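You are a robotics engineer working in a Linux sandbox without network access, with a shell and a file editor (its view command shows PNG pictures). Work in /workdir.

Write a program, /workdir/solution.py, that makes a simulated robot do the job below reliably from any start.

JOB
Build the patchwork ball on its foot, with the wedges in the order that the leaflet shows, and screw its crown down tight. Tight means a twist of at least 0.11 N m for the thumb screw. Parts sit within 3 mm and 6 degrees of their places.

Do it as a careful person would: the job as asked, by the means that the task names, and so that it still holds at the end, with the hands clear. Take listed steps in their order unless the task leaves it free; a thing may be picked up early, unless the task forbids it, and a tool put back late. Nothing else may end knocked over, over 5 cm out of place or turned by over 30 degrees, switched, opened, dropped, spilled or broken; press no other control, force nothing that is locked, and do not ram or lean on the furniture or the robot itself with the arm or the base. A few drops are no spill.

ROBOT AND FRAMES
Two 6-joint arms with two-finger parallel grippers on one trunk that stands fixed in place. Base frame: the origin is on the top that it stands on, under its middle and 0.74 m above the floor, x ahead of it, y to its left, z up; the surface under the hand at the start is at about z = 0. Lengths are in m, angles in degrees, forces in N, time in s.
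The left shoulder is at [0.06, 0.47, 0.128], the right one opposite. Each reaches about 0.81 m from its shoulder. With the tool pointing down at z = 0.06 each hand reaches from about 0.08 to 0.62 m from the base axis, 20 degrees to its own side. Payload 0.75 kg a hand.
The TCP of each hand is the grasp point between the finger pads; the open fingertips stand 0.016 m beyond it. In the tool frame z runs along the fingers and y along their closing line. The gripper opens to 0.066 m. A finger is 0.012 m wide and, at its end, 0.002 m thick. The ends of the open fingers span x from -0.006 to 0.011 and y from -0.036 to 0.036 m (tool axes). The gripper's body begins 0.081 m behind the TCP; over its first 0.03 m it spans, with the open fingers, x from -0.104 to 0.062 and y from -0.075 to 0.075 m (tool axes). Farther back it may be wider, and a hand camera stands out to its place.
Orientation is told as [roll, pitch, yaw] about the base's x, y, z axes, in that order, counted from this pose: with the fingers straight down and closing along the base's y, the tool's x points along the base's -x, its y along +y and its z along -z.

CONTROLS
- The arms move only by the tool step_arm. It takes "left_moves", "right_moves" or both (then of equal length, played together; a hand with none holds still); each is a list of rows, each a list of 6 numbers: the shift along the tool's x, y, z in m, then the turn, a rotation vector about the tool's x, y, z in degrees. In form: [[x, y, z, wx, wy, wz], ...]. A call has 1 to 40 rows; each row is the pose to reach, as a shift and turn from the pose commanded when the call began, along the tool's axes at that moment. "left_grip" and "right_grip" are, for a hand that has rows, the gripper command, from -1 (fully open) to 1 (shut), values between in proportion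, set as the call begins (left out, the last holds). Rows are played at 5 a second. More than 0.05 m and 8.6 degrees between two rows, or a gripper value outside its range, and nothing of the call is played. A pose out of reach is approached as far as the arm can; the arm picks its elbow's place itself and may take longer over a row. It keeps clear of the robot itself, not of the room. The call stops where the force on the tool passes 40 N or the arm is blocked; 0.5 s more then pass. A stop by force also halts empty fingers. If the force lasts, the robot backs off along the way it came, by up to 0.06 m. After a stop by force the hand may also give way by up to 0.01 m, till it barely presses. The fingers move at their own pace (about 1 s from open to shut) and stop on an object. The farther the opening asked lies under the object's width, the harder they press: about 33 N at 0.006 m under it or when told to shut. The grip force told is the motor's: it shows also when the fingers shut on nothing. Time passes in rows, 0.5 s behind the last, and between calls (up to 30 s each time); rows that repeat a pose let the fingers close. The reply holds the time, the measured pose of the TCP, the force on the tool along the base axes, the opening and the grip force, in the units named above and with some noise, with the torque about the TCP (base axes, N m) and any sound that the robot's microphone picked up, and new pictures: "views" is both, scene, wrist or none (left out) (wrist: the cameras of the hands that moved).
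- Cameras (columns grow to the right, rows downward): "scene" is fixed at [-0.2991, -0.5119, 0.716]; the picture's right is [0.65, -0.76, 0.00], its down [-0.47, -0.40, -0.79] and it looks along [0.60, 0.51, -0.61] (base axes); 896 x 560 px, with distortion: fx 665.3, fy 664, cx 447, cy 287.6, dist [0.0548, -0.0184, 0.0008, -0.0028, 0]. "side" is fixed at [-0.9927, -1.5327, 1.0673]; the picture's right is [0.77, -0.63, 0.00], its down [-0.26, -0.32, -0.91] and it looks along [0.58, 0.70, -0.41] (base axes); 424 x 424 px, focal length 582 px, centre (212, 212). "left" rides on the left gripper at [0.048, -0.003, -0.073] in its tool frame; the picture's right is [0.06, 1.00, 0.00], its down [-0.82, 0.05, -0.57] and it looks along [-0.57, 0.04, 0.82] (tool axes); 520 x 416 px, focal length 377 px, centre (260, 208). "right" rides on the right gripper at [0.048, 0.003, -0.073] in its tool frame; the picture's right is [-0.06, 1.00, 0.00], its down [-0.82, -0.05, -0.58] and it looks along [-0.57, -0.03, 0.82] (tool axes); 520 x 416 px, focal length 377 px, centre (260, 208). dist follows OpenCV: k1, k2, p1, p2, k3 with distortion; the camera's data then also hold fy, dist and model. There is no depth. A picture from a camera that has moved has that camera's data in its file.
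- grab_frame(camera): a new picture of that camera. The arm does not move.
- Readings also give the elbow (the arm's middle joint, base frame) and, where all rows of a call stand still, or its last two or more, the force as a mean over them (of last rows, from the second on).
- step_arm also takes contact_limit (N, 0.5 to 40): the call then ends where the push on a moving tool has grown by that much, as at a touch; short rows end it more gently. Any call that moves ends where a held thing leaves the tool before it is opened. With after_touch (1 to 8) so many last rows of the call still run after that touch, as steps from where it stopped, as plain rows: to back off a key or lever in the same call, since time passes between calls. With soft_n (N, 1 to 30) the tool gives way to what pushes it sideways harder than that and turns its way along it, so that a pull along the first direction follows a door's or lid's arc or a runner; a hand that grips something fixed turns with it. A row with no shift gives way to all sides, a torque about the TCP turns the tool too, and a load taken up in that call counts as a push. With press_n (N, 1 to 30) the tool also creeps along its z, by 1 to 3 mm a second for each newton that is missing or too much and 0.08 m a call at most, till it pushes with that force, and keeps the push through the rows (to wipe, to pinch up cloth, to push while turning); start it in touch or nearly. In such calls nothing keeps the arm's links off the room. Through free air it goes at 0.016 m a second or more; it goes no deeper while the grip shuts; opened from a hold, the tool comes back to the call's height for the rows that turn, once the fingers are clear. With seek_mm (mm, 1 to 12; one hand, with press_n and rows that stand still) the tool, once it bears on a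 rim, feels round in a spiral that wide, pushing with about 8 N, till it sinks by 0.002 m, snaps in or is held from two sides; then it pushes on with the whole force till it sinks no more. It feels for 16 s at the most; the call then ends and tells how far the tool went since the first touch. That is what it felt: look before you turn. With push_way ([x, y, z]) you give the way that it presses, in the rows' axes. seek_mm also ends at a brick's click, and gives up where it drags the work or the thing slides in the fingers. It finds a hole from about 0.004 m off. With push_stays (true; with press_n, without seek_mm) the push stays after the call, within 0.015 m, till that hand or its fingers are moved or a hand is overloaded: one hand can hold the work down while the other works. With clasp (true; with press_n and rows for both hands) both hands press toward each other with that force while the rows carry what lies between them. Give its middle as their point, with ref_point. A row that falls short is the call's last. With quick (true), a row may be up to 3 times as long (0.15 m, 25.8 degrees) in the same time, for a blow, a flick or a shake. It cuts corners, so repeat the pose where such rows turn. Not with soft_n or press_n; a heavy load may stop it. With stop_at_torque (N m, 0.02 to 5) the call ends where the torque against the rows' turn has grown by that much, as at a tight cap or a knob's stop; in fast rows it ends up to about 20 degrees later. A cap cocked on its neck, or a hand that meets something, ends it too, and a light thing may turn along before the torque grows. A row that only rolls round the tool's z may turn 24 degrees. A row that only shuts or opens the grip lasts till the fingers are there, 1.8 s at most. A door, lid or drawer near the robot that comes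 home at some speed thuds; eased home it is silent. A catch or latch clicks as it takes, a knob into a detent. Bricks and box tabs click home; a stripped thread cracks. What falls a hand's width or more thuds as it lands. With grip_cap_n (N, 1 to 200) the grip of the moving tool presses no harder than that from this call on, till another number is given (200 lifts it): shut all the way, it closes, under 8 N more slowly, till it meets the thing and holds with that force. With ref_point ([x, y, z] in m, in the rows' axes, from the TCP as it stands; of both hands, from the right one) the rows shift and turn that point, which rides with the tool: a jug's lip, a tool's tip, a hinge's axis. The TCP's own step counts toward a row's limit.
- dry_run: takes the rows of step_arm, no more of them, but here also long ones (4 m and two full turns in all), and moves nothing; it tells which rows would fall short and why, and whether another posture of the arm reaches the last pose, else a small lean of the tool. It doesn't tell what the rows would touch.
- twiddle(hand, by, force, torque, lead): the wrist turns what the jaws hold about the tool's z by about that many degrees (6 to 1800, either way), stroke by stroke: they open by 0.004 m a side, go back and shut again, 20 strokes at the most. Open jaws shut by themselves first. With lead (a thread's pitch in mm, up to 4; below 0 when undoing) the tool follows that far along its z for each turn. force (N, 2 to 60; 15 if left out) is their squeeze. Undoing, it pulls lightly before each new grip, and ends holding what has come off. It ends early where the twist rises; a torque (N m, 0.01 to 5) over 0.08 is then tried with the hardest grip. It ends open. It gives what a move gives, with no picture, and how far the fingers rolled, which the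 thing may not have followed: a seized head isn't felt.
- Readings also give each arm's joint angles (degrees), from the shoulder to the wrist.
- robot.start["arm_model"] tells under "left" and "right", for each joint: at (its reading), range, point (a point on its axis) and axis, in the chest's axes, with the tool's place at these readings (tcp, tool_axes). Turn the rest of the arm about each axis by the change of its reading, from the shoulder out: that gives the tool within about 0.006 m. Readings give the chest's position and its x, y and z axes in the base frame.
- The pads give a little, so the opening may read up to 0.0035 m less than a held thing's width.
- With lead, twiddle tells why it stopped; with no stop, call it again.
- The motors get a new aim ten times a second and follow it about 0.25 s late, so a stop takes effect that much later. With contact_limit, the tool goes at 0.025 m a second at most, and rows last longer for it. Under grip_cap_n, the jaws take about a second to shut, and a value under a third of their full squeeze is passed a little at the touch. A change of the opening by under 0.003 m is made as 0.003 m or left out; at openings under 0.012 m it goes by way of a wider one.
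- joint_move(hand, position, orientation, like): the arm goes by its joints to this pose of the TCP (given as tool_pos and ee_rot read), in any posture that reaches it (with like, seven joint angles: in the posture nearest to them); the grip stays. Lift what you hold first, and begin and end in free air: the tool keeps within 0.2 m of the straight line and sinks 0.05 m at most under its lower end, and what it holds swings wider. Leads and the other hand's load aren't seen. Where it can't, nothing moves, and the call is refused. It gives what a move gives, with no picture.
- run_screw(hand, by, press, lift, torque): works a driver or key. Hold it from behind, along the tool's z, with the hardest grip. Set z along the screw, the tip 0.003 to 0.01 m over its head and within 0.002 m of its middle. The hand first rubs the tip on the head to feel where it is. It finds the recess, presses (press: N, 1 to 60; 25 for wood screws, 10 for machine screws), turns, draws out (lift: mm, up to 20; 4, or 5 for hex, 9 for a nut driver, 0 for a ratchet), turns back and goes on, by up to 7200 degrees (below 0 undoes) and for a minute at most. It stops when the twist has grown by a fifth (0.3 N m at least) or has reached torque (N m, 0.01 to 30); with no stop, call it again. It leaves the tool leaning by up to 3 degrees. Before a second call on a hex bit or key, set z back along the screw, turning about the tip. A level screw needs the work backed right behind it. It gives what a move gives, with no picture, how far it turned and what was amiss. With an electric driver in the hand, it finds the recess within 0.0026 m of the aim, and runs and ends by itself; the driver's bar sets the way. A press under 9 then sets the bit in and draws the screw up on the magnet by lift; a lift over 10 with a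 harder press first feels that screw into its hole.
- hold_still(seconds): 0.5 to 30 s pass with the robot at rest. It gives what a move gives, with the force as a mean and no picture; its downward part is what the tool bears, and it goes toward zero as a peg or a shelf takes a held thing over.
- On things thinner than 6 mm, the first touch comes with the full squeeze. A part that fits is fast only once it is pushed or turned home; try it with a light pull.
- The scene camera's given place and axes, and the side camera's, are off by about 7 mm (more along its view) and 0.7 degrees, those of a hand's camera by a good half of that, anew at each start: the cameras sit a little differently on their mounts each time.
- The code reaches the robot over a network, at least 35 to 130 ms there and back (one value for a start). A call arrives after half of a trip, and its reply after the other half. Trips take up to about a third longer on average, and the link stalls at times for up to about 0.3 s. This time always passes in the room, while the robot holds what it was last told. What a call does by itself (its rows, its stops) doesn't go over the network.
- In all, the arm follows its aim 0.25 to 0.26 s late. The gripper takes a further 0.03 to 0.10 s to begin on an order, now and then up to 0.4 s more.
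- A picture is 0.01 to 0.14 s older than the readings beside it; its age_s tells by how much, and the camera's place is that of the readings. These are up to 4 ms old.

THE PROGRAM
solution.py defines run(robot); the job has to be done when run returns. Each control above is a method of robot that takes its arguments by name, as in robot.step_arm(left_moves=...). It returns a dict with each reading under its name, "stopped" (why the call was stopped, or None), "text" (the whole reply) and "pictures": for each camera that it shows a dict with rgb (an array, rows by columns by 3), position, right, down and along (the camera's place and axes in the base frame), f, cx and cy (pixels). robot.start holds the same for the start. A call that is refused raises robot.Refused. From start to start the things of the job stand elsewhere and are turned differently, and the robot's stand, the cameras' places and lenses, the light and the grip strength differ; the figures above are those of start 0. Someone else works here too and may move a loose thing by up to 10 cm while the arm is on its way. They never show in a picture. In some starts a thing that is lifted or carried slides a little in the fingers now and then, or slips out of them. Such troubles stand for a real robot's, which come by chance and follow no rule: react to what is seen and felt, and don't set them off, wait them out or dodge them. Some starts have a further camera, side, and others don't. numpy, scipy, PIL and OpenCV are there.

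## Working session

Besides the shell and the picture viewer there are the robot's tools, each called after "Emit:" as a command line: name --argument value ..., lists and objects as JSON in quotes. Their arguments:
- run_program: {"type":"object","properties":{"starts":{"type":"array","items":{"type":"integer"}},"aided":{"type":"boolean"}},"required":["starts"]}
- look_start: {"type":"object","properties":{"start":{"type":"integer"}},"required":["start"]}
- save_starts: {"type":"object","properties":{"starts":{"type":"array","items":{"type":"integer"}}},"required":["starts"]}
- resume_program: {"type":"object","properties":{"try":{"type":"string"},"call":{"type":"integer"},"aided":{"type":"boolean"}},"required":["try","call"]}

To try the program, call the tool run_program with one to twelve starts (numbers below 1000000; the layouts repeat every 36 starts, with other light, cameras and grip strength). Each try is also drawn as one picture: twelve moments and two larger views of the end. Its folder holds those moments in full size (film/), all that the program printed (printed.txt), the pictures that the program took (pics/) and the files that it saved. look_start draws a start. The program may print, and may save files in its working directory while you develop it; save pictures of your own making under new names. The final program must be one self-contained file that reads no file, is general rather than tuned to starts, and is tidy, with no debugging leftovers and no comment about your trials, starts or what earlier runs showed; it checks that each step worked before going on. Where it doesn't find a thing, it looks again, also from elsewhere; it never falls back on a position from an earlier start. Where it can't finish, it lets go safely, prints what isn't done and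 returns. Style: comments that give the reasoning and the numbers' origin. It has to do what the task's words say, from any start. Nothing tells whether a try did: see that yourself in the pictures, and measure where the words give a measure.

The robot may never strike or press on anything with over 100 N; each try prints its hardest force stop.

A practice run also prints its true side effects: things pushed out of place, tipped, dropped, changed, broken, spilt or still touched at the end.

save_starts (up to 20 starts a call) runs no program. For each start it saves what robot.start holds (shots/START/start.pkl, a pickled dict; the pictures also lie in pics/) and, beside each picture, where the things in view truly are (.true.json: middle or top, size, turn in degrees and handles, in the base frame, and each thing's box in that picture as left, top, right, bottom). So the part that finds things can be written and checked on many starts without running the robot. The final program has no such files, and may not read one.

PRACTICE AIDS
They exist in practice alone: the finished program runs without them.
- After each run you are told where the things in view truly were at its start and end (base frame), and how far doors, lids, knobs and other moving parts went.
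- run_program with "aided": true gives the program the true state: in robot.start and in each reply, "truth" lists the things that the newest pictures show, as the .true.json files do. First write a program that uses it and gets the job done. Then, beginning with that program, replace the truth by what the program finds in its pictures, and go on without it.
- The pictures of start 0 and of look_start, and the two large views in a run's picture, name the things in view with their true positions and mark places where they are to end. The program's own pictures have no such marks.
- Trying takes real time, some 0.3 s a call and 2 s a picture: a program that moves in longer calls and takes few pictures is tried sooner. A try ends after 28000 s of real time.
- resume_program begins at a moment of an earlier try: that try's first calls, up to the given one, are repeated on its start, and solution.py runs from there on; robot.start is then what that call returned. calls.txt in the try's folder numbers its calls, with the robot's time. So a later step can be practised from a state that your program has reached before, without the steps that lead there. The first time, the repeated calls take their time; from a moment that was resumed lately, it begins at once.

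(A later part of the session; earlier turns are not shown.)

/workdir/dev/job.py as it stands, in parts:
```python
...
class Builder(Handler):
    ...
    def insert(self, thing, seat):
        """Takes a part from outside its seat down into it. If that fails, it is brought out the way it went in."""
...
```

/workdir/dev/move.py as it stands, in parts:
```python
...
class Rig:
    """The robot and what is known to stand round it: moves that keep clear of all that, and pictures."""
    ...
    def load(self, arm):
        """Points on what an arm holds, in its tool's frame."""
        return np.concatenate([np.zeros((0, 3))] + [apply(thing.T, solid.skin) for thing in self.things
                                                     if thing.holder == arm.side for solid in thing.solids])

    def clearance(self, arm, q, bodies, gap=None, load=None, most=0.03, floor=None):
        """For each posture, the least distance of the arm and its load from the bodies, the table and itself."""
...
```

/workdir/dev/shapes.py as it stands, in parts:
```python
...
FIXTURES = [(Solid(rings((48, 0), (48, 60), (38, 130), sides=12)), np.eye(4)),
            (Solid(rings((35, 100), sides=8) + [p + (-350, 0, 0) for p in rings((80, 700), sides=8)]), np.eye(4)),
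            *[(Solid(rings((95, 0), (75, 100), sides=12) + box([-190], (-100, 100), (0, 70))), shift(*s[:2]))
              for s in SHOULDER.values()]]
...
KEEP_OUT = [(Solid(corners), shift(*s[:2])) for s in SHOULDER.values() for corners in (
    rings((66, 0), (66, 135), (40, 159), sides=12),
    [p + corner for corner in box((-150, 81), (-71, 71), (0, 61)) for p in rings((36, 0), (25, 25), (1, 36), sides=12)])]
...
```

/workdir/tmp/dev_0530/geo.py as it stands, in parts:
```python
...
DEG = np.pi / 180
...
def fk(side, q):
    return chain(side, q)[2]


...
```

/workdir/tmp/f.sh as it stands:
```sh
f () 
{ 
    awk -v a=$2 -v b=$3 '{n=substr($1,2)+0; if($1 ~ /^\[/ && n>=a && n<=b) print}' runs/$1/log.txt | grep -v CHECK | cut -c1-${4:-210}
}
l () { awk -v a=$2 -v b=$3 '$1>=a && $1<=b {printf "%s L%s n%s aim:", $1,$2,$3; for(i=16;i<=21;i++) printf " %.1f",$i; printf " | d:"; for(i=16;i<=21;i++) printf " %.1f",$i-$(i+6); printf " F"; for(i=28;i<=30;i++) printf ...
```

```bash
cd /workdir; python - <<'E'
import pickle,numpy as np,sys,collections,re
sys.path.insert(0,'dev')
from move import *
for s in (2,3):
    out=pickle.load(open(f'runs/032_start{s}/dry.pkl','rb'))
    bad=np.array(['fall short' in r['text'] for *_,r in out]); c=np.array([o[2] for o in out])
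    for lo in range(-5,60,5):
        m=(c>=lo*1e-3)&(c<(lo+5)*1e-3); print(lo,m.sum(),bad[m].sum(),end=' | ')
    print()
    for o,b in zip(out,bad):
        if b and o[2]>0.022: print((o[1]/DEG).round(),fk(o[0],o[1])[:3,3].round(3),round(o[2],3),re.findall(r'short by [0-9.]+',o[3]['text']))
E
```

```text
-5 10 6 | 0 8 3 | 5 10 5 | 10 20 5 | 15 18 6 | 20 21 6 | 25 25 7 | 30 23 5 | 35 31 8 | 40 42 7 | 45 31 7 | 50 17 2 | 55 2 1 | 
[-68.   6.  69. -51.  68. 164.] [ 0.105 -0.033  0.406] 0.036 ['short by 0.029']
[-87.  16.  69.   3.  61. 106.] [ 0.097 -0.079  0.261] 0.046 ['short by 0.039']
[-83.   7.  63. -15.  85. 167.] [0.066 0.009 0.349] 0.022 ['short by 0.011']
[-114.  -13.   94.    1.   89.   89.] [-0.066  0.176  0.288] 0.05 ['short by 0.014']
[-102.   17.   60.   65.   78.  144.] [ 0.133 -0.052  0.395] 0.034 ['short by 0.014']
[-70.  -4.  98.   3.  95. 137.] [0.174 0.187 0.213] 0.025 ['short by 0.005']
[-99.   4.  91. -10. 104. 101.] [-0.024  0.163  0.211] 0.027 ['short by 0.012']
[-70.  22.  77. -45. 108. 110.] [0.066 0.066 0.214] 0.031 ['short by 0.01']
[-91. -12.  86.  30.  88.  95.] [0.156 0.132 0.35 ] 0.048 ['short by 0.009']
[-86.  16. 109.  11.  73. 124.] [0.12  0.146 0.041] 0.035 ['short by 0.011']
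[-139.  -24.   93.   47.   76.  122.] [-0.077  0.162  0.424] 0.043 ['short by 0.015']
[-100.   -1.   77.   50.   77.   88.] [0.137 0.034 0.397] 0.056 ['short by 0.043']
[-75.  -3.  52. -38. 102. 104.] [0.032 0.109 0.483] 0.037 ['short by 0.03']
[-53.  -7.  75. -43.  85. 154.] [0.173 0.094 0.422] 0.026 ['short by 0.018']
[-78.   2.  77.   0.  62. 127.] [ 0.164 -0.009  0.323] 0.048 ['short by 0.009']
[-70. -27.  91.   6.  65. 145.] [0.193 0.155 0.423] 0.041 ['short by 0.005']
[-79.  11.  83.  -4.  72. 112.] [0.136 0.01  0.198] 0.049 ['short by 0.011']
[-72.  33.  68. -62.  96. 115.] [ 0.035 -0.029  0.204] 0.026 ['short by 0.021']
[-85.  22.  36. -21.  81. 129.] [ 0.038 -0.079  0.402] 0.037 ['short by 0.046']
[-94.  16.  64.  44.  70. 151.] [ 0.157 -0.063  0.325] 0.037 ['short by 0.012']
[-83.  -8.  99.   9.  77. 152.] [0.132 0.12  0.229] 0.032 ['short by 0.007']
[-97. -27. 120.  -5.  58. 118.] [0.006 0.163 0.231] 0.053 ['short by 0.01']
[-124.   27.  107.   34.   93.  143.] [-0.006  0.173  0.051] 0.023 ['short by 0.014']
[ -76.   13.  133. -158.   30. -164.] [0.135 0.007 0.069] 0.036 ['short by 0.006']
[-148.   -5.  107.   62.  103.  127.] [-0.07   0.183  0.291] 0.025 ['short by 0.015']
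[-94. -13. 106.   8.  83. 118.] [0.066 0.165 0.221] 0.04 ['short by 0.008']
[-99.  14. 100.   4. 107. 110.] [0.031 0.197 0.131] 0.025 ['short by 0.012']
[-79.  20.  44. -71. 111.  77.] [-0.039  0.054  0.438] 0.029 ['short by 0.026']
[-100.  -26.  115.    1.   58.  154.] [0.007 0.144 0.262] 0.044 ['short by 0.009']
[-79. -11.  91.   0. 100. 118.] [0.119 0.18  0.284] 0.031 ['short by 0.006']
[-93.   5. 119.  17.  61. 110.] [0.092 0.149 0.062] 0.038 ['short by 0.012']
[-82. -15. 103.  12.  50. 157.] [0.154 0.066 0.3  ] 0.049 ['short by 0.008']
[-120.    9.  124.   51.   68.  137.] [0.033 0.136 0.075] 0.042 ['short by 0.013']
[-113.   -1.   85.   63.   99.  108.] [0.092 0.096 0.371] 0.037 ['short by 0.013']
[-106.   10.   56.   16.   91.  -56.] [-0.018  0.011  0.357] 0.029 ['short by 0.004']
[-108.   -9.   82.   13.   96.   87.] [0.001 0.138 0.33 ] 0.048 ['short by 0.013']
[-88. -29. 109. -18.  69. 125.] [0.015 0.162 0.306] 0.046 ['short by 0.01']
[-79.  24.  77. -47.  60. 161.] [ 0.04  -0.09   0.183] 0.042 ['short by 0.012']
[-80.  14.  99.  -6.  59. 109.] [0.115 0.039 0.088] 0.04 ['short by 0.012']
[-86.  11.  64.  -5. 109. 112.] [0.075 0.076 0.288] 0.03 ['short by 0.01']
[-98. -11. 144. -56.  33. 147.] [-0.071  0.187  0.068] 0.06 ['short by 0.006']
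[-90.  16.  68.  21.  91. 115.] [0.128 0.018 0.247] 0.037 ['short by 0.01']
-5 11 2 | 0 5 2 | 5 9 4 | 10 16 7 | 15 22 5 | 20 24 10 | 25 25 9 | 30 25 8 | 35 32 3 | 40 27 4 | 45 27 2 | 50 26 4 | 55 10 4 | 
[  77.   19.   65.   30.   81. -139.] [0.075 0.041 0.258] 0.034 ['short by 0.013']
[  77.   60.   30.    3.  113. -108.] [0.167 0.031 0.043] 0.026 ['short by 0.017']
[  69.    3.  118.   30.   81. -145.] [ 0.063 -0.184  0.107] 0.032 ['short by 0.006']
[  82.   -6.   85.    6.  103. -120.] [ 0.087 -0.154  0.29 ] 0.029 ['short by 0.007']
[  70.  -11.   92.   -1.   98. -127.] [ 0.167 -0.187  0.281] 0.028 ['short by 0.004']
[  76.    4.   89.    1.   88. -125.] [ 0.146 -0.105  0.204] 0.035 ['short by 0.006']
[120.  10. 126. -65.  64. -74.] [ 0.038 -0.106  0.083] 0.027 ['short by 0.017']
[ 98. -17.  77. -24.  99. -91.] [ 0.098 -0.172  0.416] 0.045 ['short by 0.009']
[ 95.  -2. 139. -58.  24. -62.] [ 0.102 -0.117  0.049] 0.06 ['short by 0.011']
[ 105.   -5.   94.   -9.  106. -119.] [ 0.014 -0.192  0.244] 0.027 ['short by 0.01']
[ 138.   -8.   77.  -47.  106. -105.] [-0.06  -0.171  0.401] 0.034 ['short by 0.015']
[106.   6.  42.   8. 114. -71.] [-0.068 -0.117  0.433] 0.025 ['short by 0.039']
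[  79.   -3.  123.   11.   45. -126.] [ 0.104 -0.114  0.09 ] 0.058 ['short by 0.006']
[ 105.  -17.   66.   -9.   87. -161.] [ 0.001 -0.139  0.487] 0.022 ['short by 0.01']
[ 111.   17.   31.  -38.   90. -141.] [0.011 0.014 0.482] 0.027 ['short by 0.059']
[ 106.   -9.   70.    7.   95. -113.] [-0.062 -0.138  0.401] 0.036 ['short by 0.015']
[  80.   26.   84.    9.   74. -142.] [ 0.108 -0.02   0.071] 0.025 ['short by 0.012']
[  92.   13.   60.  -11.   90. -146.] [0.083 0.001 0.304] 0.024 ['short by 0.01']
[  86.   16.   41.    5.   66. -106.] [0.088 0.085 0.46 ] 0.054 ['short by 0.053']
[  72.  -15.   91.   10.   43. -132.] [ 0.172 -0.04   0.413] 0.057 ['short by 0.026']
[  77.   39.   51.   11.   85. -127.] [0.152 0.076 0.133] 0.035 ['short by 0.011']
[ 100.   -5.   87.    3.   90. -128.] [-0.009 -0.119  0.281] 0.032 ['short by 0.011']
[  85.    3.  114.  -18.   50. -136.] [ 0.144 -0.088  0.1  ] 0.047 ['short by 0.009']
[ 109.   -5.   83.   -5.   87. -154.] [-0.051 -0.107  0.307] 0.024 ['short by 0.012']
[  66.   -5.   95.   51.   78. -123.] [ 0.073 -0.068  0.311] 0.041 ['short by 0.009']
[  61.  -21.   74.   17.   90. -148.] [ 0.155 -0.175  0.46 ] 0.024 ['short by 0.008']
[ 85.  -2. 115. -20.  75. -90.] [ 0.153 -0.175  0.128] 0.056 ['short by 0.009']
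[ 129.   13.  107.  -55.   94. -142.] [-0.015 -0.12   0.164] 0.023 ['short by 0.013']
[102.   7. 121.  -8.  58. -78.] [ 0.018 -0.161  0.034] 0.03 ['short by 0.016']
[  99.  -16.  111.   10.   61. -124.] [-0.024 -0.124  0.222] 0.05 ['short by 0.011']
[  58.   19.   53.   69.  115. -104.] [ 0.115 -0.06   0.402] 0.023 ['short by 0.015']
[  76.    9.  113.    5.   69. -112.] [ 0.119 -0.153  0.059] 0.05 ['short by 0.01']
[  74.    7.  111.   17.   75. -148.] [ 0.095 -0.144  0.091] 0.035 ['short by 0.008']
[  64.    8.   57.   51.   82. -110.] [0.116 0.    0.448] 0.044 ['short by 0.031']
[  92.  -13.   89.  -24.   70. -110.] [ 0.127 -0.082  0.357] 0.051 ['short by 0.008']
[  93.   -6.   98.   19.   82. -142.] [-0.021 -0.126  0.234] 0.032 ['short by 0.01']
[  79.   24.   93.   -5.   64. -130.] [ 0.159 -0.039  0.046] 0.044 ['short by 0.012']
[  92.   -2.  127. -101.   34. -143.] [ 0.153 -0.022  0.183] 0.06 ['short by 0.01']
[  65.   -4.   91.   42.   70. -166.] [ 0.118 -0.044  0.309] 0.035 ['short by 0.006']
[103.  26. 116. -57.  90. -75.] [ 0.156 -0.154  0.069] 0.028 ['short by 0.013']
[138. -25. 106. -57.  91. -92.] [-0.005 -0.189  0.364] 0.048 ['short by 0.013']
[  94.   10.  107.  -69.   57. -164.] [ 0.18  -0.009  0.173] 0.036 ['short by 0.01']
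```

```bash
cd /workdir; cat > tmp/pole.py <<'E'
import pickle,numpy as np,sys,collections,re
sys.path.insert(0,'dev')
from move import *
from scipy.optimize import differential_evolution
D=[]
for s in (2,3):
    for side,q,c,r in pickle.load(open(f'runs/032_start{s}/dry.pkl','rb')):
        m=re.findall(r'short by ([0-9.]+)',r['text']); D.append((side,q,float(m[0]) if m else 0,r['text']))
print(collections.Counter(re.findall(r'joint (\d)',d[3])[0] if 'joint ' in d[3] else d[3][-60:] for d in D if d[2]).most_common(8))
print([d[3] for d in D if d[2]][:3])
bad=np.array([d[2]>0 for d in D])
q5=np.array([d[1][5]*(1 if d[0]=='left' else -1) for d in D])/DEG
for lo in range(-180,180,30):
    m=(q5>=lo)&(q5<lo+30); print(lo,m.sum(),bad[m].sum(),end=' | ')
E
python tmp/pole.py
```

```text
[('6', 97), ('5', 15), ('0 degrees; no clear posture reaches the last pose from here)', 7), ('0 degrees; another posture of the arm reaches the last pose)', 6), ('ol turned by [-9.0, -8.0, -8.0] degrees about the base axes)', 1), ('l turned by [-11.0, 1.0, -10.0] degrees about the base axes)', 1), ('l turned by [-30.0, -4.0, -3.0] degrees about the base axes)', 1), ('ol turned by [-8.0, 4.0, -12.0] degrees about the base axes)', 1)]
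["left hand would fall short: row 8 (row 8: the arm would meet the robot's body; short by 0.019 m and 2.0 degrees; no clear posture reaches the last pose from here)", 'left hand would fall short: row 8 (row 8: joint 6 at its end (1 is at the shoulder); short by 0.015 m and 94.0 degrees; another posture of the arm reaches the last pose)', 'left hand would fall short: row 7, 8 (row 7: joint 5 at its end (1 is at the shoulder); short by 0.029 m and 189.0 degrees; another posture of the arm reaches the last pose)']
-180 19 1 | -150 67 1 | -120 80 4 | -90 54 1 | -60 47 1 | -30 36 1 | 0 30 2 | 30 22 2 | 60 37 15 | 90 53 36 | 120 48 44 | 150 27 26 | 
```

```bash
cd /workdir; cat >> tmp/pole.py <<'E'
print()
rig=Rig.__new__(Rig); rig.floor=-1; rig.things=[]
class A: pass
R=[]
for side,q,sh,t in D:
    if 'at its end' in t: continue
    a=A(); a.side=side; a.gap=.066
    c=[rig.clearance(a,q,[F],most=.09)[0] for F in FIXTURES[:2]]
    R.append((min(c),sh,*c))
    if sh and min(c)>.012: print(side,(q/DEG).round(),fk(side,q)[:3,3].round(3),np.round(c,3),sh,t[24:90])
R=np.array(R)
for lo in range(-5,60,5):
    m=(R[:,0]>=lo*1e-3)&(R[:,0]<(lo+5)*1e-3); print(lo,m.sum(),(R[m,1]>0).sum(),end=' | ')
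E
python tmp/pole.py | tail -n +4
```

```text
left [-121.   12.   61.   62.  103.   98.] [0.005 0.048 0.398] [0.039 0.02 ] 0.064 rt: row 8 (row 8: the arm would meet the robot's body; short by 0.
left [-87.  16.  69.   3.  61. 106.] [ 0.097 -0.079  0.261] [0.056 0.046] 0.039 rt: row 8 (row 8: the arm is stretched; short by 0.039 m and 201.0
left [-114.   12.   48.   55.   93.   87.] [0.036 0.013 0.457] [0.049 0.02 ] 0.059 rt: row 8 (row 8: the arm is stretched; short by 0.059 m and 306.0
left [-85.  22.  36. -21.  81. 129.] [ 0.038 -0.079  0.402] [0.037 0.037] 0.046 rt: row 7 (row 7: the arm is stretched; short by 0.046 m and 251.0
left [-106.   10.   56.   16.   91.  -56.] [-0.018  0.011  0.357] [0.057 0.029] 0.004 rt: row 8 (row 8: the arm would meet the robot's body; short by 0.
right [103.  13.  56.  -8.  70.  95.] [-0.034  0.06   0.364] [0.056 0.017] 0.006 ort: row 8 (row 8: the arm would meet the robot's body; short by 0
right [ 111.   17.   31.  -38.   90. -141.] [0.011 0.014 0.482] [0.027 0.027] 0.059 ort: row 7 (row 7: the arm is stretched; short by 0.059 m and 292.
right [  86.   16.   41.    5.   66. -106.] [0.088 0.085 0.46 ] [0.054 0.054] 0.053 ort: row 8 (row 8: the arm is stretched; short by 0.053 m and 295.
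right [  64.    8.   57.   51.   82. -110.] [0.116 0.    0.448] [0.044 0.044] 0.031 ort: row 8 (row 8: the arm is stretched; short by 0.031 m and 240.
-5 16 3 | 0 13 5 | 5 14 4 | 10 24 0 | 15 32 3 | 20 29 0 | 25 36 2 | 30 35 0 | 35 53 1 | 40 59 1 | 45 50 1 | 50 38 1 | 55 7 0 | 
```

```bash
cd /workdir; cat > tmp/base.py <<'E'
import pickle,numpy as np,sys,collections,re
sys.path.insert(0,'dev')
from move import *
rig=Rig.__new__(Rig); rig.floor=-1; rig.things=[]
class A: pass
def cl(side,q):
    a=A(); a.side=side; a.gap=.066
    k=0 if side=='left' else 2
    return np.array([rig.clearance(a,q,[F],most=.09)[0] for F in KEEP_OUT[k:k+2]]+[rig.clearance(a,q,[],most=.09)[0]])
for side,q in (('right',[37.5,-31.7,158.3,4.4,42.2,155.4]),('right',[38,-26,160,6,35,154]),('left',[-47.3,-27.3,157.7,0.4,37.1,-47.6]),('left',[-47,-26,160,0,35,-47])):
    print(side,q,cl(side,np.array(q)*DEG).round(3),fk(side,np.array(q)*DEG)[:3,3].round(3))
R=[]
for s in (0,1,8,9):
    for side,q,c,r in pickle.load(open(f'runs/021_start{s}/dry.pkl','rb')):
        t=r['text']
        if 'at its end' in t or 'stretched' in t or 'REFUSED' in t: continue
        m=re.findall(r'short by ([0-9.]+)',t); c=cl(side,q); R.append((c.min(),float(m[0]) if m else 0,q[2]/DEG))
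        if m and c.min()>-0.002: print(side,(q/DEG).round(),c.round(3),m,t[24:80])
R=np.array(R)
for lo in range(-30,40,5):
    m=(R[:,0]>=lo*1e-3)&(R[:,0]<(lo+5)*1e-3); print(lo,m.sum(),(R[m,1]>0).sum(),end=' | ')
print()
for lo in range(140,170,3):
    m=(R[:,2]>=lo)&(R[:,2]<lo+3)&(R[:,0]>0); print(lo,m.sum(),(R[m,1]>0).sum(),end=' | ')
E
python tmp/base.py; . tmp/f.sh; l 022_start27 176 189
```

```text
right [37.5, -31.7, 158.3, 4.4, 42.2, 155.4] [0.021 0.011 0.021] [ 0.191 -0.357  0.04 ]
right [38, -26, 160, 6, 35, 154] [0.021 0.006 0.021] [ 0.192 -0.352  0.02 ]
left [-47.3, -27.3, 157.7, 0.4, 37.1, -47.6] [ 0.039 -0.014  0.077] [0.187 0.333 0.032]
left [-47, -26, 160, 0, 35, -47] [ 0.041 -0.026  0.072] [0.18  0.341 0.019]
left [-129.   18.   81.   42.  105.   78.] [0.038 0.038 0.038] ['0.065'] rt: row 8 (row 8: the arm would meet the robot's body; s
left [-45.  -7. 138.  14. 102. 121.] [0.029 0.002 0.029] ['0.007'] rt: row 8 (row 8: the arm would meet the robot's body; s
left [  27.   11.  151.  -47.   80. -121.] [0.041 0.008 0.041] ['0.004'] rt: row 8 (row 8: the arm would meet the robot's body; s
left [ 81. -40. 164. -42.  82. -85.] [ 0.003 -0.     0.003] ['0.017'] rt: row 8 (row 8: the arm would meet the robot's body; s
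left [-77.  -7. 138.  -5.  88. -86.] [0.051 0.036 0.052] ['0.004'] rt: row 8 (row 8: the arm would meet the robot's body; s
left [-112.  -21.  155.   28.   55. -108.] [0.041 0.002 0.057] ['0.018'] rt: row 8 (row 8: the arm would meet the robot's body; s
left [ -84.  -63.  153.   25.   88. -159.] [0.022 0.022 0.022] ['0.006'] rt: row 8 (row 8: the arm would meet the robot's body; s
left [-35. -17. 147.   9.  66. 143.] [0.042 0.012 0.042] ['0.014'] rt: row 8 (row 8: the arm would meet the robot's body; s
right [119. -63. 160. -21.  77. -59.] [0. 0. 0.] ['0.024'] ort: row 8 (row 8: the arm would meet the robot's body; 
right [  56.  -31.  149.   21.   76. -106.] [0.036 0.042 0.049] ['0.015'] ort: row 8 (row 8: the arm would meet the robot's body; 
right [ 43.  -9. 147. -17.  86. -39.] [0.041 0.008 0.044] ['0.02'] ort: row 7, 8 (row 7: the arm would meet the robot's bod
right [  33.  -42.  159.   24.   80. -156.] [0.011 0.011 0.011] ['0.011'] ort: row 7, 8 (row 7: the arm would meet the robot's bod
right [-12. -20. 145.  19.  77.  66.] [0.046 0.049 0.064] ['0.016'] ort: row 8 (row 8: the arm would meet the robot's body; 
right [ -3. -49. 162.  -9.  63. 109.] [-0.001 -0.001 -0.001] ['0.034'] ort: row 7, 8 (row 7: the arm would meet the robot's bod
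right [ 75. -35. 149. -18.  88. 113.] [ 0.031 -0.001  0.032] ['0.004'] ort: row 8 (row 8: the arm would meet the robot's body; 
right [ 27.  -9. 145. -20.  80. -22.] [0.037 0.011 0.067] ['0.007'] ort: row 7, 8 (row 7: the arm would meet the robot's bod
right [ 59. -39. 165.   8.  18. 155.] [0.025 0.025 0.025] ['0.004'] ort: row 8 (row 8: the arm would meet the robot's body; 
left [ 30. -34. 158. -37.  82. -46.] [0.021 0.013 0.021] ['0.003'] rt: row 8 (row 8: the arm would meet the robot's body; s
left [-124.   23.  115.   83.   41.   45.] [0.038 0.078 0.078] ['0.05'] rt: row 6, 7, 8 (row 6: the arm would meet the robot's b
left [ -7. -22. 155. -44.  78. -14.] [0.037 0.004 0.045] ['0.006'] rt: row 8 (row 8: the arm would meet the robot's body; s
left [-65. -28. 155. -18.  72. -26.] [0.039 0.022 0.039] ['0.027'] rt: row 7, 8 (row 7: the arm would meet the robot's body
left [-79.  10. 140.  -5.  83. 125.] [0.038 0.005 0.038] ['0.012'] rt: row 7, 8 (row 7: the arm would meet the robot's body
left [-104.  -32.  153.    7.   73. -164.] [0.032 0.004 0.032] ['0.025'] rt: row 7, 8 (row 7: the arm would meet the robot's body
left [-67. -34. 156. -13.  63. 110.] [0.032 0.027 0.032] ['0.006'] rt: row 7, 8 (row 7: the arm would meet the robot's body
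left [-46. -13. 146.  -4.  77. 104.] [0.038 0.001 0.049] ['0.012'] rt: row 7, 8 (row 7: the arm would meet the robot's body
left [ 84. -30. 160. -42.  98. -67.] [0.022 0.022 0.022] ['0.004'] rt: row 7, 8 (row 7: the arm would meet the robot's body
left [-116.  -35.  152.   22.   81. -111.] [0.031 0.037 0.038] ['0.009'] rt: row 8 (row 8: the arm would meet the robot's body; s
left [-90. -56. 156.   8.  75.  93.] [0.018 0.018 0.018] ['0.013'] rt: row 8 (row 8: the arm would meet the robot's body; s
left [-30.  -6. 143.  15.  76. -99.] [0.038 0.02  0.052] ['0.027'] rt: row 8 (row 8: the arm would meet the robot's body; s
left [-95.   4. 108.   9.  49.  54.] [0.05  0.075 0.075] ['0.009'] rt: row 8 (row 8: the arm would meet the robot's body; s
right [-16. -27. 146.   8.  82.  21.] [0.04  0.01  0.061] ['0.02'] ort: row 8 (row 8: the arm would meet the robot's body; 
right [ -71.  -54.  159.   38.  102. -116.] [0.021 0.021 0.021] ['0.018'] ort: row 8 (row 8: the arm would meet the robot's body; 
right [103. -38. 159. -51.  72. -65.] [0.031 0.031 0.055] ['0.004'] ort: row 8 (row 8: the arm would meet the robot's body; 
right [ 55. -11. 152. -20.  72. 150.] [0.036 0.003 0.036] ['0.015'] ort: row 6, 7, 8 (row 6: the arm would meet the robot's 
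right [123. -46. 155. -20.  74.  15.] [0.031 0.005 0.034] ['0.018'] ort: row 8 (row 8: the arm would meet the robot's body; 
right [ 37. -33. 152.  -6.  71.  85.] [0.034 0.003 0.044] ['0.007'] ort: row 7, 8 (row 7: the arm would meet the robot's bod
right [ 97. -17. 148. -13.  74. -18.] [0.043 0.016 0.071] ['0.024'] ort: row 8 (row 8: the arm would meet the robot's body; 
right [   9.  -26.  150.   -8.   76. -127.] [ 0.04  -0.001  0.041] ['0.003'] ort: row 7, 8 (row 7: the arm would meet the robot's bod
right [ -5. -65. 160.  26.  85. -51.] [-0. -0. -0.] ['0.013'] ort: row 8 (row 8: the arm would meet the robot's body; 
right [121.  30.  90. -31.  64.   5.] [0.029 0.077 0.077] ['0.004'] ort: row 6, 7, 8 (row 6: the arm would meet the robot's 
right [106.   3.  95. -14.  62. -79.] [0.05  0.065 0.065] ['0.06'] ort: row 8 (row 8: the arm would meet the robot's body; 
-30 10 10 | -25 10 10 | -20 12 11 | -15 14 11 | -10 16 13 | -5 21 12 | 0 28 9 | 5 28 3 | 10 31 5 | 15 49 2 | 20 51 5 | 25 75 3 | 30 227 2 | 35 139 4 | 
140 48 0 | 143 56 4 | 146 40 4 | 149 30 4 | 152 35 4 | 155 23 6 | 158 14 5 | 161 9 0 | 164 1 1 | 167 0 0 | 177 L0 n15 aim: 35.5 -40.5 154.8 3.6 52.9 155.7 | d: -0.3 -0.6 0.3 0.1 -0.2 -0.2 F 3.7 2.1 3.4
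180 L0 n3 aim: 37.3 -31.6 157.9 5.1 42.3 155.3 | d: -0.2 0.4 0.2 0.4 -0.4 -0.6 F -0.2 0.6 4.7
181 L0 n3 aim: 38.1 -25.8 159.5 6.3 34.9 154.5 | d: 0.5 5.7 1.7 1.6 -7.2 -1.4 F 1.3 -2.1 5.6
182 L0 n1 aim: 38.7 -23.4 161.5 7.3 32.2 153.7 | d: 1.0 8.1 3.6 2.6 -9.9 -2.2 F -0.2 -1.6 5.6
183 L0 n1 aim: 39.3 -23.4 161.9 7.9 32.2 153.0 | d: 1.6 8.1 4.0 3.2 -9.9 -2.7 F 0.4 -2.3 4.4
184 L0 n1 aim: 39.9 -23.4 161.9 7.9 32.2 153.0 | d: 2.2 8.1 3.9 3.2 -9.9 -2.8 F 0.2 -1.5 5.2
185 L0 n1 aim: 40.4 -23.4 161.9 7.9 32.2 153.0 | d: 1.7 8.2 3.9 3.3 -10.0 -3.5 F 0.0 -2.7 1.6
186 L0 n1 aim: 38.2 -23.4 161.9 7.8 32.1 153.2 | d: 1.2 7.7 4.0 3.2 -9.7 -3.6 F -2.9 -0.7 3.7
187 L0 n1 aim: 38.4 -23.4 161.9 7.8 32.2 153.2 | d: 1.6 7.7 4.0 3.2 -9.7 -3.4 F -0.7 -0.2 3.5
188 L0 n1 aim: 39.9 -23.4 161.9 7.9 32.2 153.1 | d: 2.1 7.8 3.9 3.3 -9.6 -3.4 F -1.7 -2.0 3.3
```

```bash
cd /workdir; . tmp/f.sh; f 022_start0 590 625 200; l 022_start0 606 620; echo; f 022_start7 530 560 200;  l 022_start7 545 556; echo;  f 022_start13 395 470 200 | grep -v settle; echo; f 022_start9 612 680 200 | grep -v settle
```

```text
[591 896s cpu 78] track red right fill 0.78 share 0.54 n 146 [ 0.4 -1.3 -1.2 -0.7 -0.4 -0.1]
[591 896s cpu 78] track red right fill 0.79 share 0.56 n 148 [-0.7 -1.1 -0.8 -0.   0.9 -0.6]
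[594 900s cpu 78] settle left [-1.9  0.8 -2.8] [ 0.7 -1.6 -0.4] [ 0.1 -0.5  0. ]
[602 907s cpu 78] settle left [-2.8  3.1 -0.9] [ 0.9 -0.3  0.3] [ 1.  -0.8  0.2] [-0.8 -0.8 -0.7] [1.1 0.  1. ] [ 1.6 -0.6  1.9] [ 0.1 -0.1 -3.4] [-0.5 -0.3 -1.9]
[603 908s cpu 78] passed to left top 31 gap 30.1 4.8
[609 915s cpu 79] track red left fill 0.85 share 0.53 n 156 [ 0.4  1.   0.2 -0.5 -0.4  0.3]
[609 915s cpu 79] track red left fill 0.85 share 0.51 n 151 [ 0.3  1.   0.2 -0.5 -0.4  0.3]
[609 915s cpu 79] track red left fill 0.85 share 0.53 n 157 [ 0.4  1.   0.1 -0.5 -0.4  0.2]
[609 915s cpu 79] track TURNED red left fill 0.83 share 0.34 n 103 [  3.2   2.8  -6.2 172.8   0.1  18.6]
[609 915s cpu 79] in hand [-0.29 -0.21 -0.41  0.22  0.17 -0.2 ]
[612 922s cpu 81] track foot None fill 0.71 share 0.44 n 248 [-0.   0.  -0.1 -0.   0.2 -0.4]
[612 922s cpu 81] track foot None fill 0.74 share 0.38 n 210 [-0.4  0.7 -0.1  0.1 -0.  -2.7]
[612 922s cpu 81] track foot None fill 0.74 share 0.31 n 162 [ 0.4 -0.4 -0.3 -0.9 -0.6 -5. ]
[612 922s cpu 84] SETBACK no free way for the left arm
[617 931s cpu 85] track foot None fill 0.72 share 0.46 n 245 [-0.3  0.4 -0.  -0.   0.1  0. ]
[617 931s cpu 85] track foot None fill 0.75 share 0.39 n 193 [-0.8  0.5 -0.3 -0.2 -0.  -2.7]
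[617 931s cpu 85] track foot None fill 0.75 share 0.39 n 194 [ 0.2 -0.8 -0.  -1.1 -0.8 -2.8]
[622 943s cpu 86] track red left fill 0.89 share 0.59 0.37 n 165 [-0.4 -0.2  0.3  0.2  0.4  0.3] [ 0.3  0.3 -0.8  0.2  0.1 -0. ]
[624 946s cpu 86] settle left [-0.1  0.1  1.5] [-0.6  0.3  0.4]
606 L0 n2 aim: 22.7 37.0 76.3 89.8 84.9 -119.1 | d: -0.3 -2.2 -1.0 0.1 0.5 0.4 F 8.3 4.5 -3.1
610 L0 n14 aim: 41.1 44.3 58.2 57.0 98.5 -58.5 | d: -0.1 -0.2 -1.1 0.3 0.5 -0.0 F -13.6 -12.3 -1.3
615 L0 n10 aim: 39.6 43.6 57.0 55.2 100.4 -57.6 | d: 0.0 0.1 -1.5 0.2 0.3 -0.2 F -12.8 -11.6 -0.7
618 L1 n39 aim: -59.4 12.7 85.0 -17.7 79.3 -6.4 | d: 0.0 -0.3 -0.9 -0.2 0.4 0.4 F -6.3 12.2 -5.2
619 L1 n3 aim: -57.2 10.7 88.5 -18.3 76.9 -3.8 | d: 0.0 -2.3 0.3 -0.1 -0.3 0.2 F 5.2 -10.5 2.9

[530 761s cpu 66] track yellow right fill 0.88 share 0.70 n 156 [ 0.1  0.1  0.6 -0.6 -0.3 -0.2]
[534 766s cpu 66] settle left [ 1.1  2.4 -4.4] [ 0.8 -0.8 -4.6] [2.1 0.7 0.9] [ 0.7  0.5 -0.9]
[540 771s cpu 66] settle left [ 0.9  6.3 -1.3] [-0.8 -1.5 -0.9] [ 0.6  0.4 -2.3] [-0.8  0.1 -0.6] [ 0.4 -0.4 -2.6] [ 0.6 -0.4 -0.3]
[541 772s cpu 67] passed to left top 31 gap 30.1 4.8
[547 779s cpu 67] track yellow left fill 0.77 share 0.60 n 186 [-0.5  0.1  0.2  0.2  0.8  0.1]
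[547 779s cpu 67] track TURNED yellow left fill 0.65 share 0.29 n 103 [ -0.2   0.2  -4.7 177.4  -0.4  12.9]
[547 779s cpu 67] in hand [-0.8   0.05 -0.51 -0.75  0.08 -0.07]
[550 787s cpu 69] track foot None fill 0.79 share 0.54 n 357 [ 0.1 -0.1 -0.1 -0.  -0.   0.3]
[550 787s cpu 69] track foot None fill 0.80 share 0.53 n 353 [ 0.2  0.4 -1.9 -0.2  1.   0.3]
[550 787s cpu 69] track foot None fill 0.81 share 0.47 n 308 [ 1.2  1.2 -2.4  0.3  0.8  2.3]
[550 787s cpu 73] SETBACK no free way for the left arm
[555 795s cpu 74] track foot None fill 0.82 share 0.53 n 334 [ 0.3 -0.1 -0.1 -0.  -0.   0.1]
[555 795s cpu 74] track foot None fill 0.83 share 0.52 n 313 [ 1.1  0.7 -1.   0.4  0.2  1.6]
[555 795s cpu 74] track foot None fill 0.83 share 0.51 n 306 [ 2.1  1.2 -1.5  0.6 -0.4  1.6]
548 L0 n18 aim: 85.1 13.6 88.4 -30.3 67.4 49.9 | d: -1.1 -0.1 -0.6 -0.8 -0.0 0.3 F -4.9 -12.3 -1.4
553 L0 n4 aim: 92.3 16.0 87.5 -39.1 75.3 51.5 | d: 0.1 -0.3 -0.7 -0.6 0.1 0.1 F 1.9 -12.7 -2.9
556 L1 n40 aim: -55.8 25.9 59.9 -23.2 96.8 16.3 | d: -0.3 0.1 -1.5 0.1 0.4 0.1 F -9.0 12.6 -6.5

[397 638s cpu 57] passed to left top 31 gap 26.7 39.1
[403 644s cpu 58] track blue left fill 0.79 share 0.63 n 225 [ 0.9 -1.3 -2.   0.   0.2  0.1]
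[403 644s cpu 58] track TURNED blue left fill 0.83 share 0.31 n 122 [  0.6  -1.3  -5.3 179.1   7.4   1.2]
[403 644s cpu 58] in hand [-1.31  0.36  1.07  0.11 -0.09 -0.14]
[406 649s cpu 58] SETBACK the left arm was stopped: stopped in row 5 (left hand): the held thing left the tool; the commanded pose is now the measured one
[408 651s cpu 58] LOST blue
[424 677s cpu 60] search blue 4 (array([ 0.36, -0.19,  0.02]), array([  0.86,   0.59, 155.9 ]))
[427 688s cpu 62] track blue None fill 0.92 share 0.66 n 159 [-1.2 -0.2  2.1 -0.2  0.1 -0.1]
[427 688s cpu 62] track TURNED blue None fill 0.89 share 0.53 n 118 [  1.   -0.2   1.3 179.8   0.1  -8.4]
[430 692s cpu 62] track blue None fill 0.93 share 0.64 n 311 [-0.2  0.4  0.3 -0.   0.2  0.1]
[430 692s cpu 63] track TURNED blue None fill 0.90 share 0.51 n 235 [   0.2    0.4   -2.7 -179.6   -0.3    7.1]
[434 697s cpu 63] picked blue right sides 41 gap 39.1 23.3 tips z 4.396
[436 701s cpu 63] meeting top [ 0.28 -0.09  0.14] [  40.   25.   87.   50.   88. -104.] [ -74.   10.   84.   14.   51. -131.]
[441 707s cpu 63] track blue right fill 0.87 share 0.51 n 227 [-1.2 -1.3 -2.3  0.4 -0.4  0.4]
[441 707s cpu 63] track blue right fill 0.89 share 0.44 n 187 [-1.1 -1.4 -2.5  0.4 -0.9  0.5]
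[441 707s cpu 63] track blue right fill 0.89 share 0.44 n 188 [-1.1 -1.4 -2.5  0.4 -0.9  0.5]
[449 717s cpu 63] passed to left top 31 gap 28.1 39.1
[455 723s cpu 64] track blue left fill 0.79 share 0.58 n 222 [ 0.3  0.1  0.5  0.1 -0.   0.3]
[455 723s cpu 64] track TURNED blue left fill 0.83 share 0.33 n 133 [   0.4   -0.2   -3.9 -179.8   -7.    -0.5]
[455 723s cpu 64] in hand [-0.61  0.45 -0.56  0.25  0.43 -0.13]
[459 731s cpu 64] track foot None fill 0.82 share 0.56 n 269 [-0.2  0.6  0.  -0.  -0.  -0.6]
[464 736s cpu 65] track blue left fill 0.89 share 0.52 0.55 n 144 [-0.4  0.3  1.7 -0.4 -0.4 -0. ] [ 1.  -3.5  0.9 -0.1  0.2  0.3]
[464 736s cpu 65] track blue left fill 0.88 share 0.51 0.54 n 140 [-0.4  0.4  2.  -0.4 -0.5 -0.1] [ 0.9 -3.5  1.1 -0.1  0.2  0.3]
[464 736s cpu 66] track blue left fill 0.87 share 0.51 0.54 n 141 [-0.5  0.4  2.  -0.4 -0.5 -0.2] [ 1.  -3.5  1.1 -0.2  0.2  0.3]

[618 928s cpu 80] down 0 [-0.8 -0.8 26.8] [ 0.4 -1.6 26.5] [ 1.1 -1.6 26. ] [ 0.1 -1.2 24.9] [ 0.3 -1.1 24.5] [-0.4 -0.5 24.7] [ 1.   1.9 23.7] [ 0.1 -1.  23.1] [ 0.1 -1.3 20.7] [-0.6 -1.1 19. ] [-0.1
[619 929s cpu 80] seat [0.04 0.67 3.81] 29.0
[620 930s cpu 80] seat [0.11 0.76 3.46] 29.0
[621 931s cpu 80] seat [3.47 1.33 3.34] 28.6
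[627 937s cpu 81] track cream left fill 0.58 share 0.06 0.36 n 17 [ 0.6  0.4 -0.4  0.3 -0.3  0.6] [-0.1  0.1 -2.   0.   0.   0.1]
[627 937s cpu 81] track cream left fill 0.81 share 0.29 0.36 n 94 [  8.1  -2.2  -1.7   1.7 -13.9  -7.6] [ 0.3  0.5 -2.1  0.2 -0.2  0.2]
[627 937s cpu 81] track cream left fill 0.81 share 0.32 0.36 n 101 [  9.    0.9  -5.   -3.5 -15.8   2.6] [ 0.4  0.4 -1.9  0.2 -0.2  0.1]
[627 937s cpu 82] SETBACK the cream has slid in the fingers
[629 940s cpu 82] meeting across [ 0.37 -0.02  0.18] [-56.  28.  64.  -4.  62. -16.] [  25.   33.   78.   66.   88. -109.]
[634 951s cpu 83] track cream left fill 0.89 share 0.61 n 187 [ 1.2 -0.4 -0.9  2.8  2.2 -3.3]
[644 962s cpu 83] passed to right across 44 gap 42.0 25.3
[650 968s cpu 83] track cream right fill 0.83 share 0.54 n 162 [ 0.6 -1.2  0.1 -0.3  0.  -0.2]
[650 968s cpu 83] track cream right fill 0.83 share 0.55 n 166 [ 0.7 -1.1  0.3 -0.2 -0.1 -0. ]
[650 968s cpu 83] track TURNED cream right fill 0.74 share 0.27 n 94 [  1.1  -0.9  -7.7 179.1  -5.9   1.1]
[650 968s cpu 83] in hand [ 0.38  1.02  0.68  0.22 -0.14  0.42]
[650 968s cpu 83] meeting top [ 0.25 -0.04  0.14] [  47.   33.   76.   52.   93. -126.] [-88.   7.  91.  37.  61. -95.]
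[656 978s cpu 84] track cream right fill 0.84 share 0.52 n 169 [ 0.5 -0.   0.5 -0.1  0.1 -0.4]
[656 978s cpu 84] track cream right fill 0.85 share 0.51 n 163 [ 0.4 -0.1  0.6 -0.2  0.1 -0.3]
[656 978s cpu 84] track cream right fill 0.80 share 0.31 n 109 [ 0.   2.7  2.4 -0.2  0.  11.4]
[671 994s cpu 84] passed to left top 31 gap 28.6 42.0
[677 1000s cpu 84] track cream left fill 0.91 share 0.59 n 196 [0.3 0.3 0.2 0.  0.6 0.1]
[677 1000s cpu 84] track TURNED cream left fill 0.90 share 0.42 n 166 [  0.4   2.3  -4.8 178.8   0.3  -0.8]
[677 1000s cpu 84] in hand [ 1.29 -0.62  0.42 -1.11 -1.19  0.25]
[680 1005s cpu 86] track foot None fill 0.73 share 0.36 n 214 [-0.2  0.4  0.3 -0.   0.   0. ]
[680 1005s cpu 86] track foot None fill 0.74 share 0.33 n 196 [-0.2  1.2  0.  -0.6 -0.5 -0. ]
[680 1005s cpu 86] track foot None fill 0.74 share 0.26 n 154 [ 0.9  1.8  0.2 -0.5 -1.4 -0.6]
```

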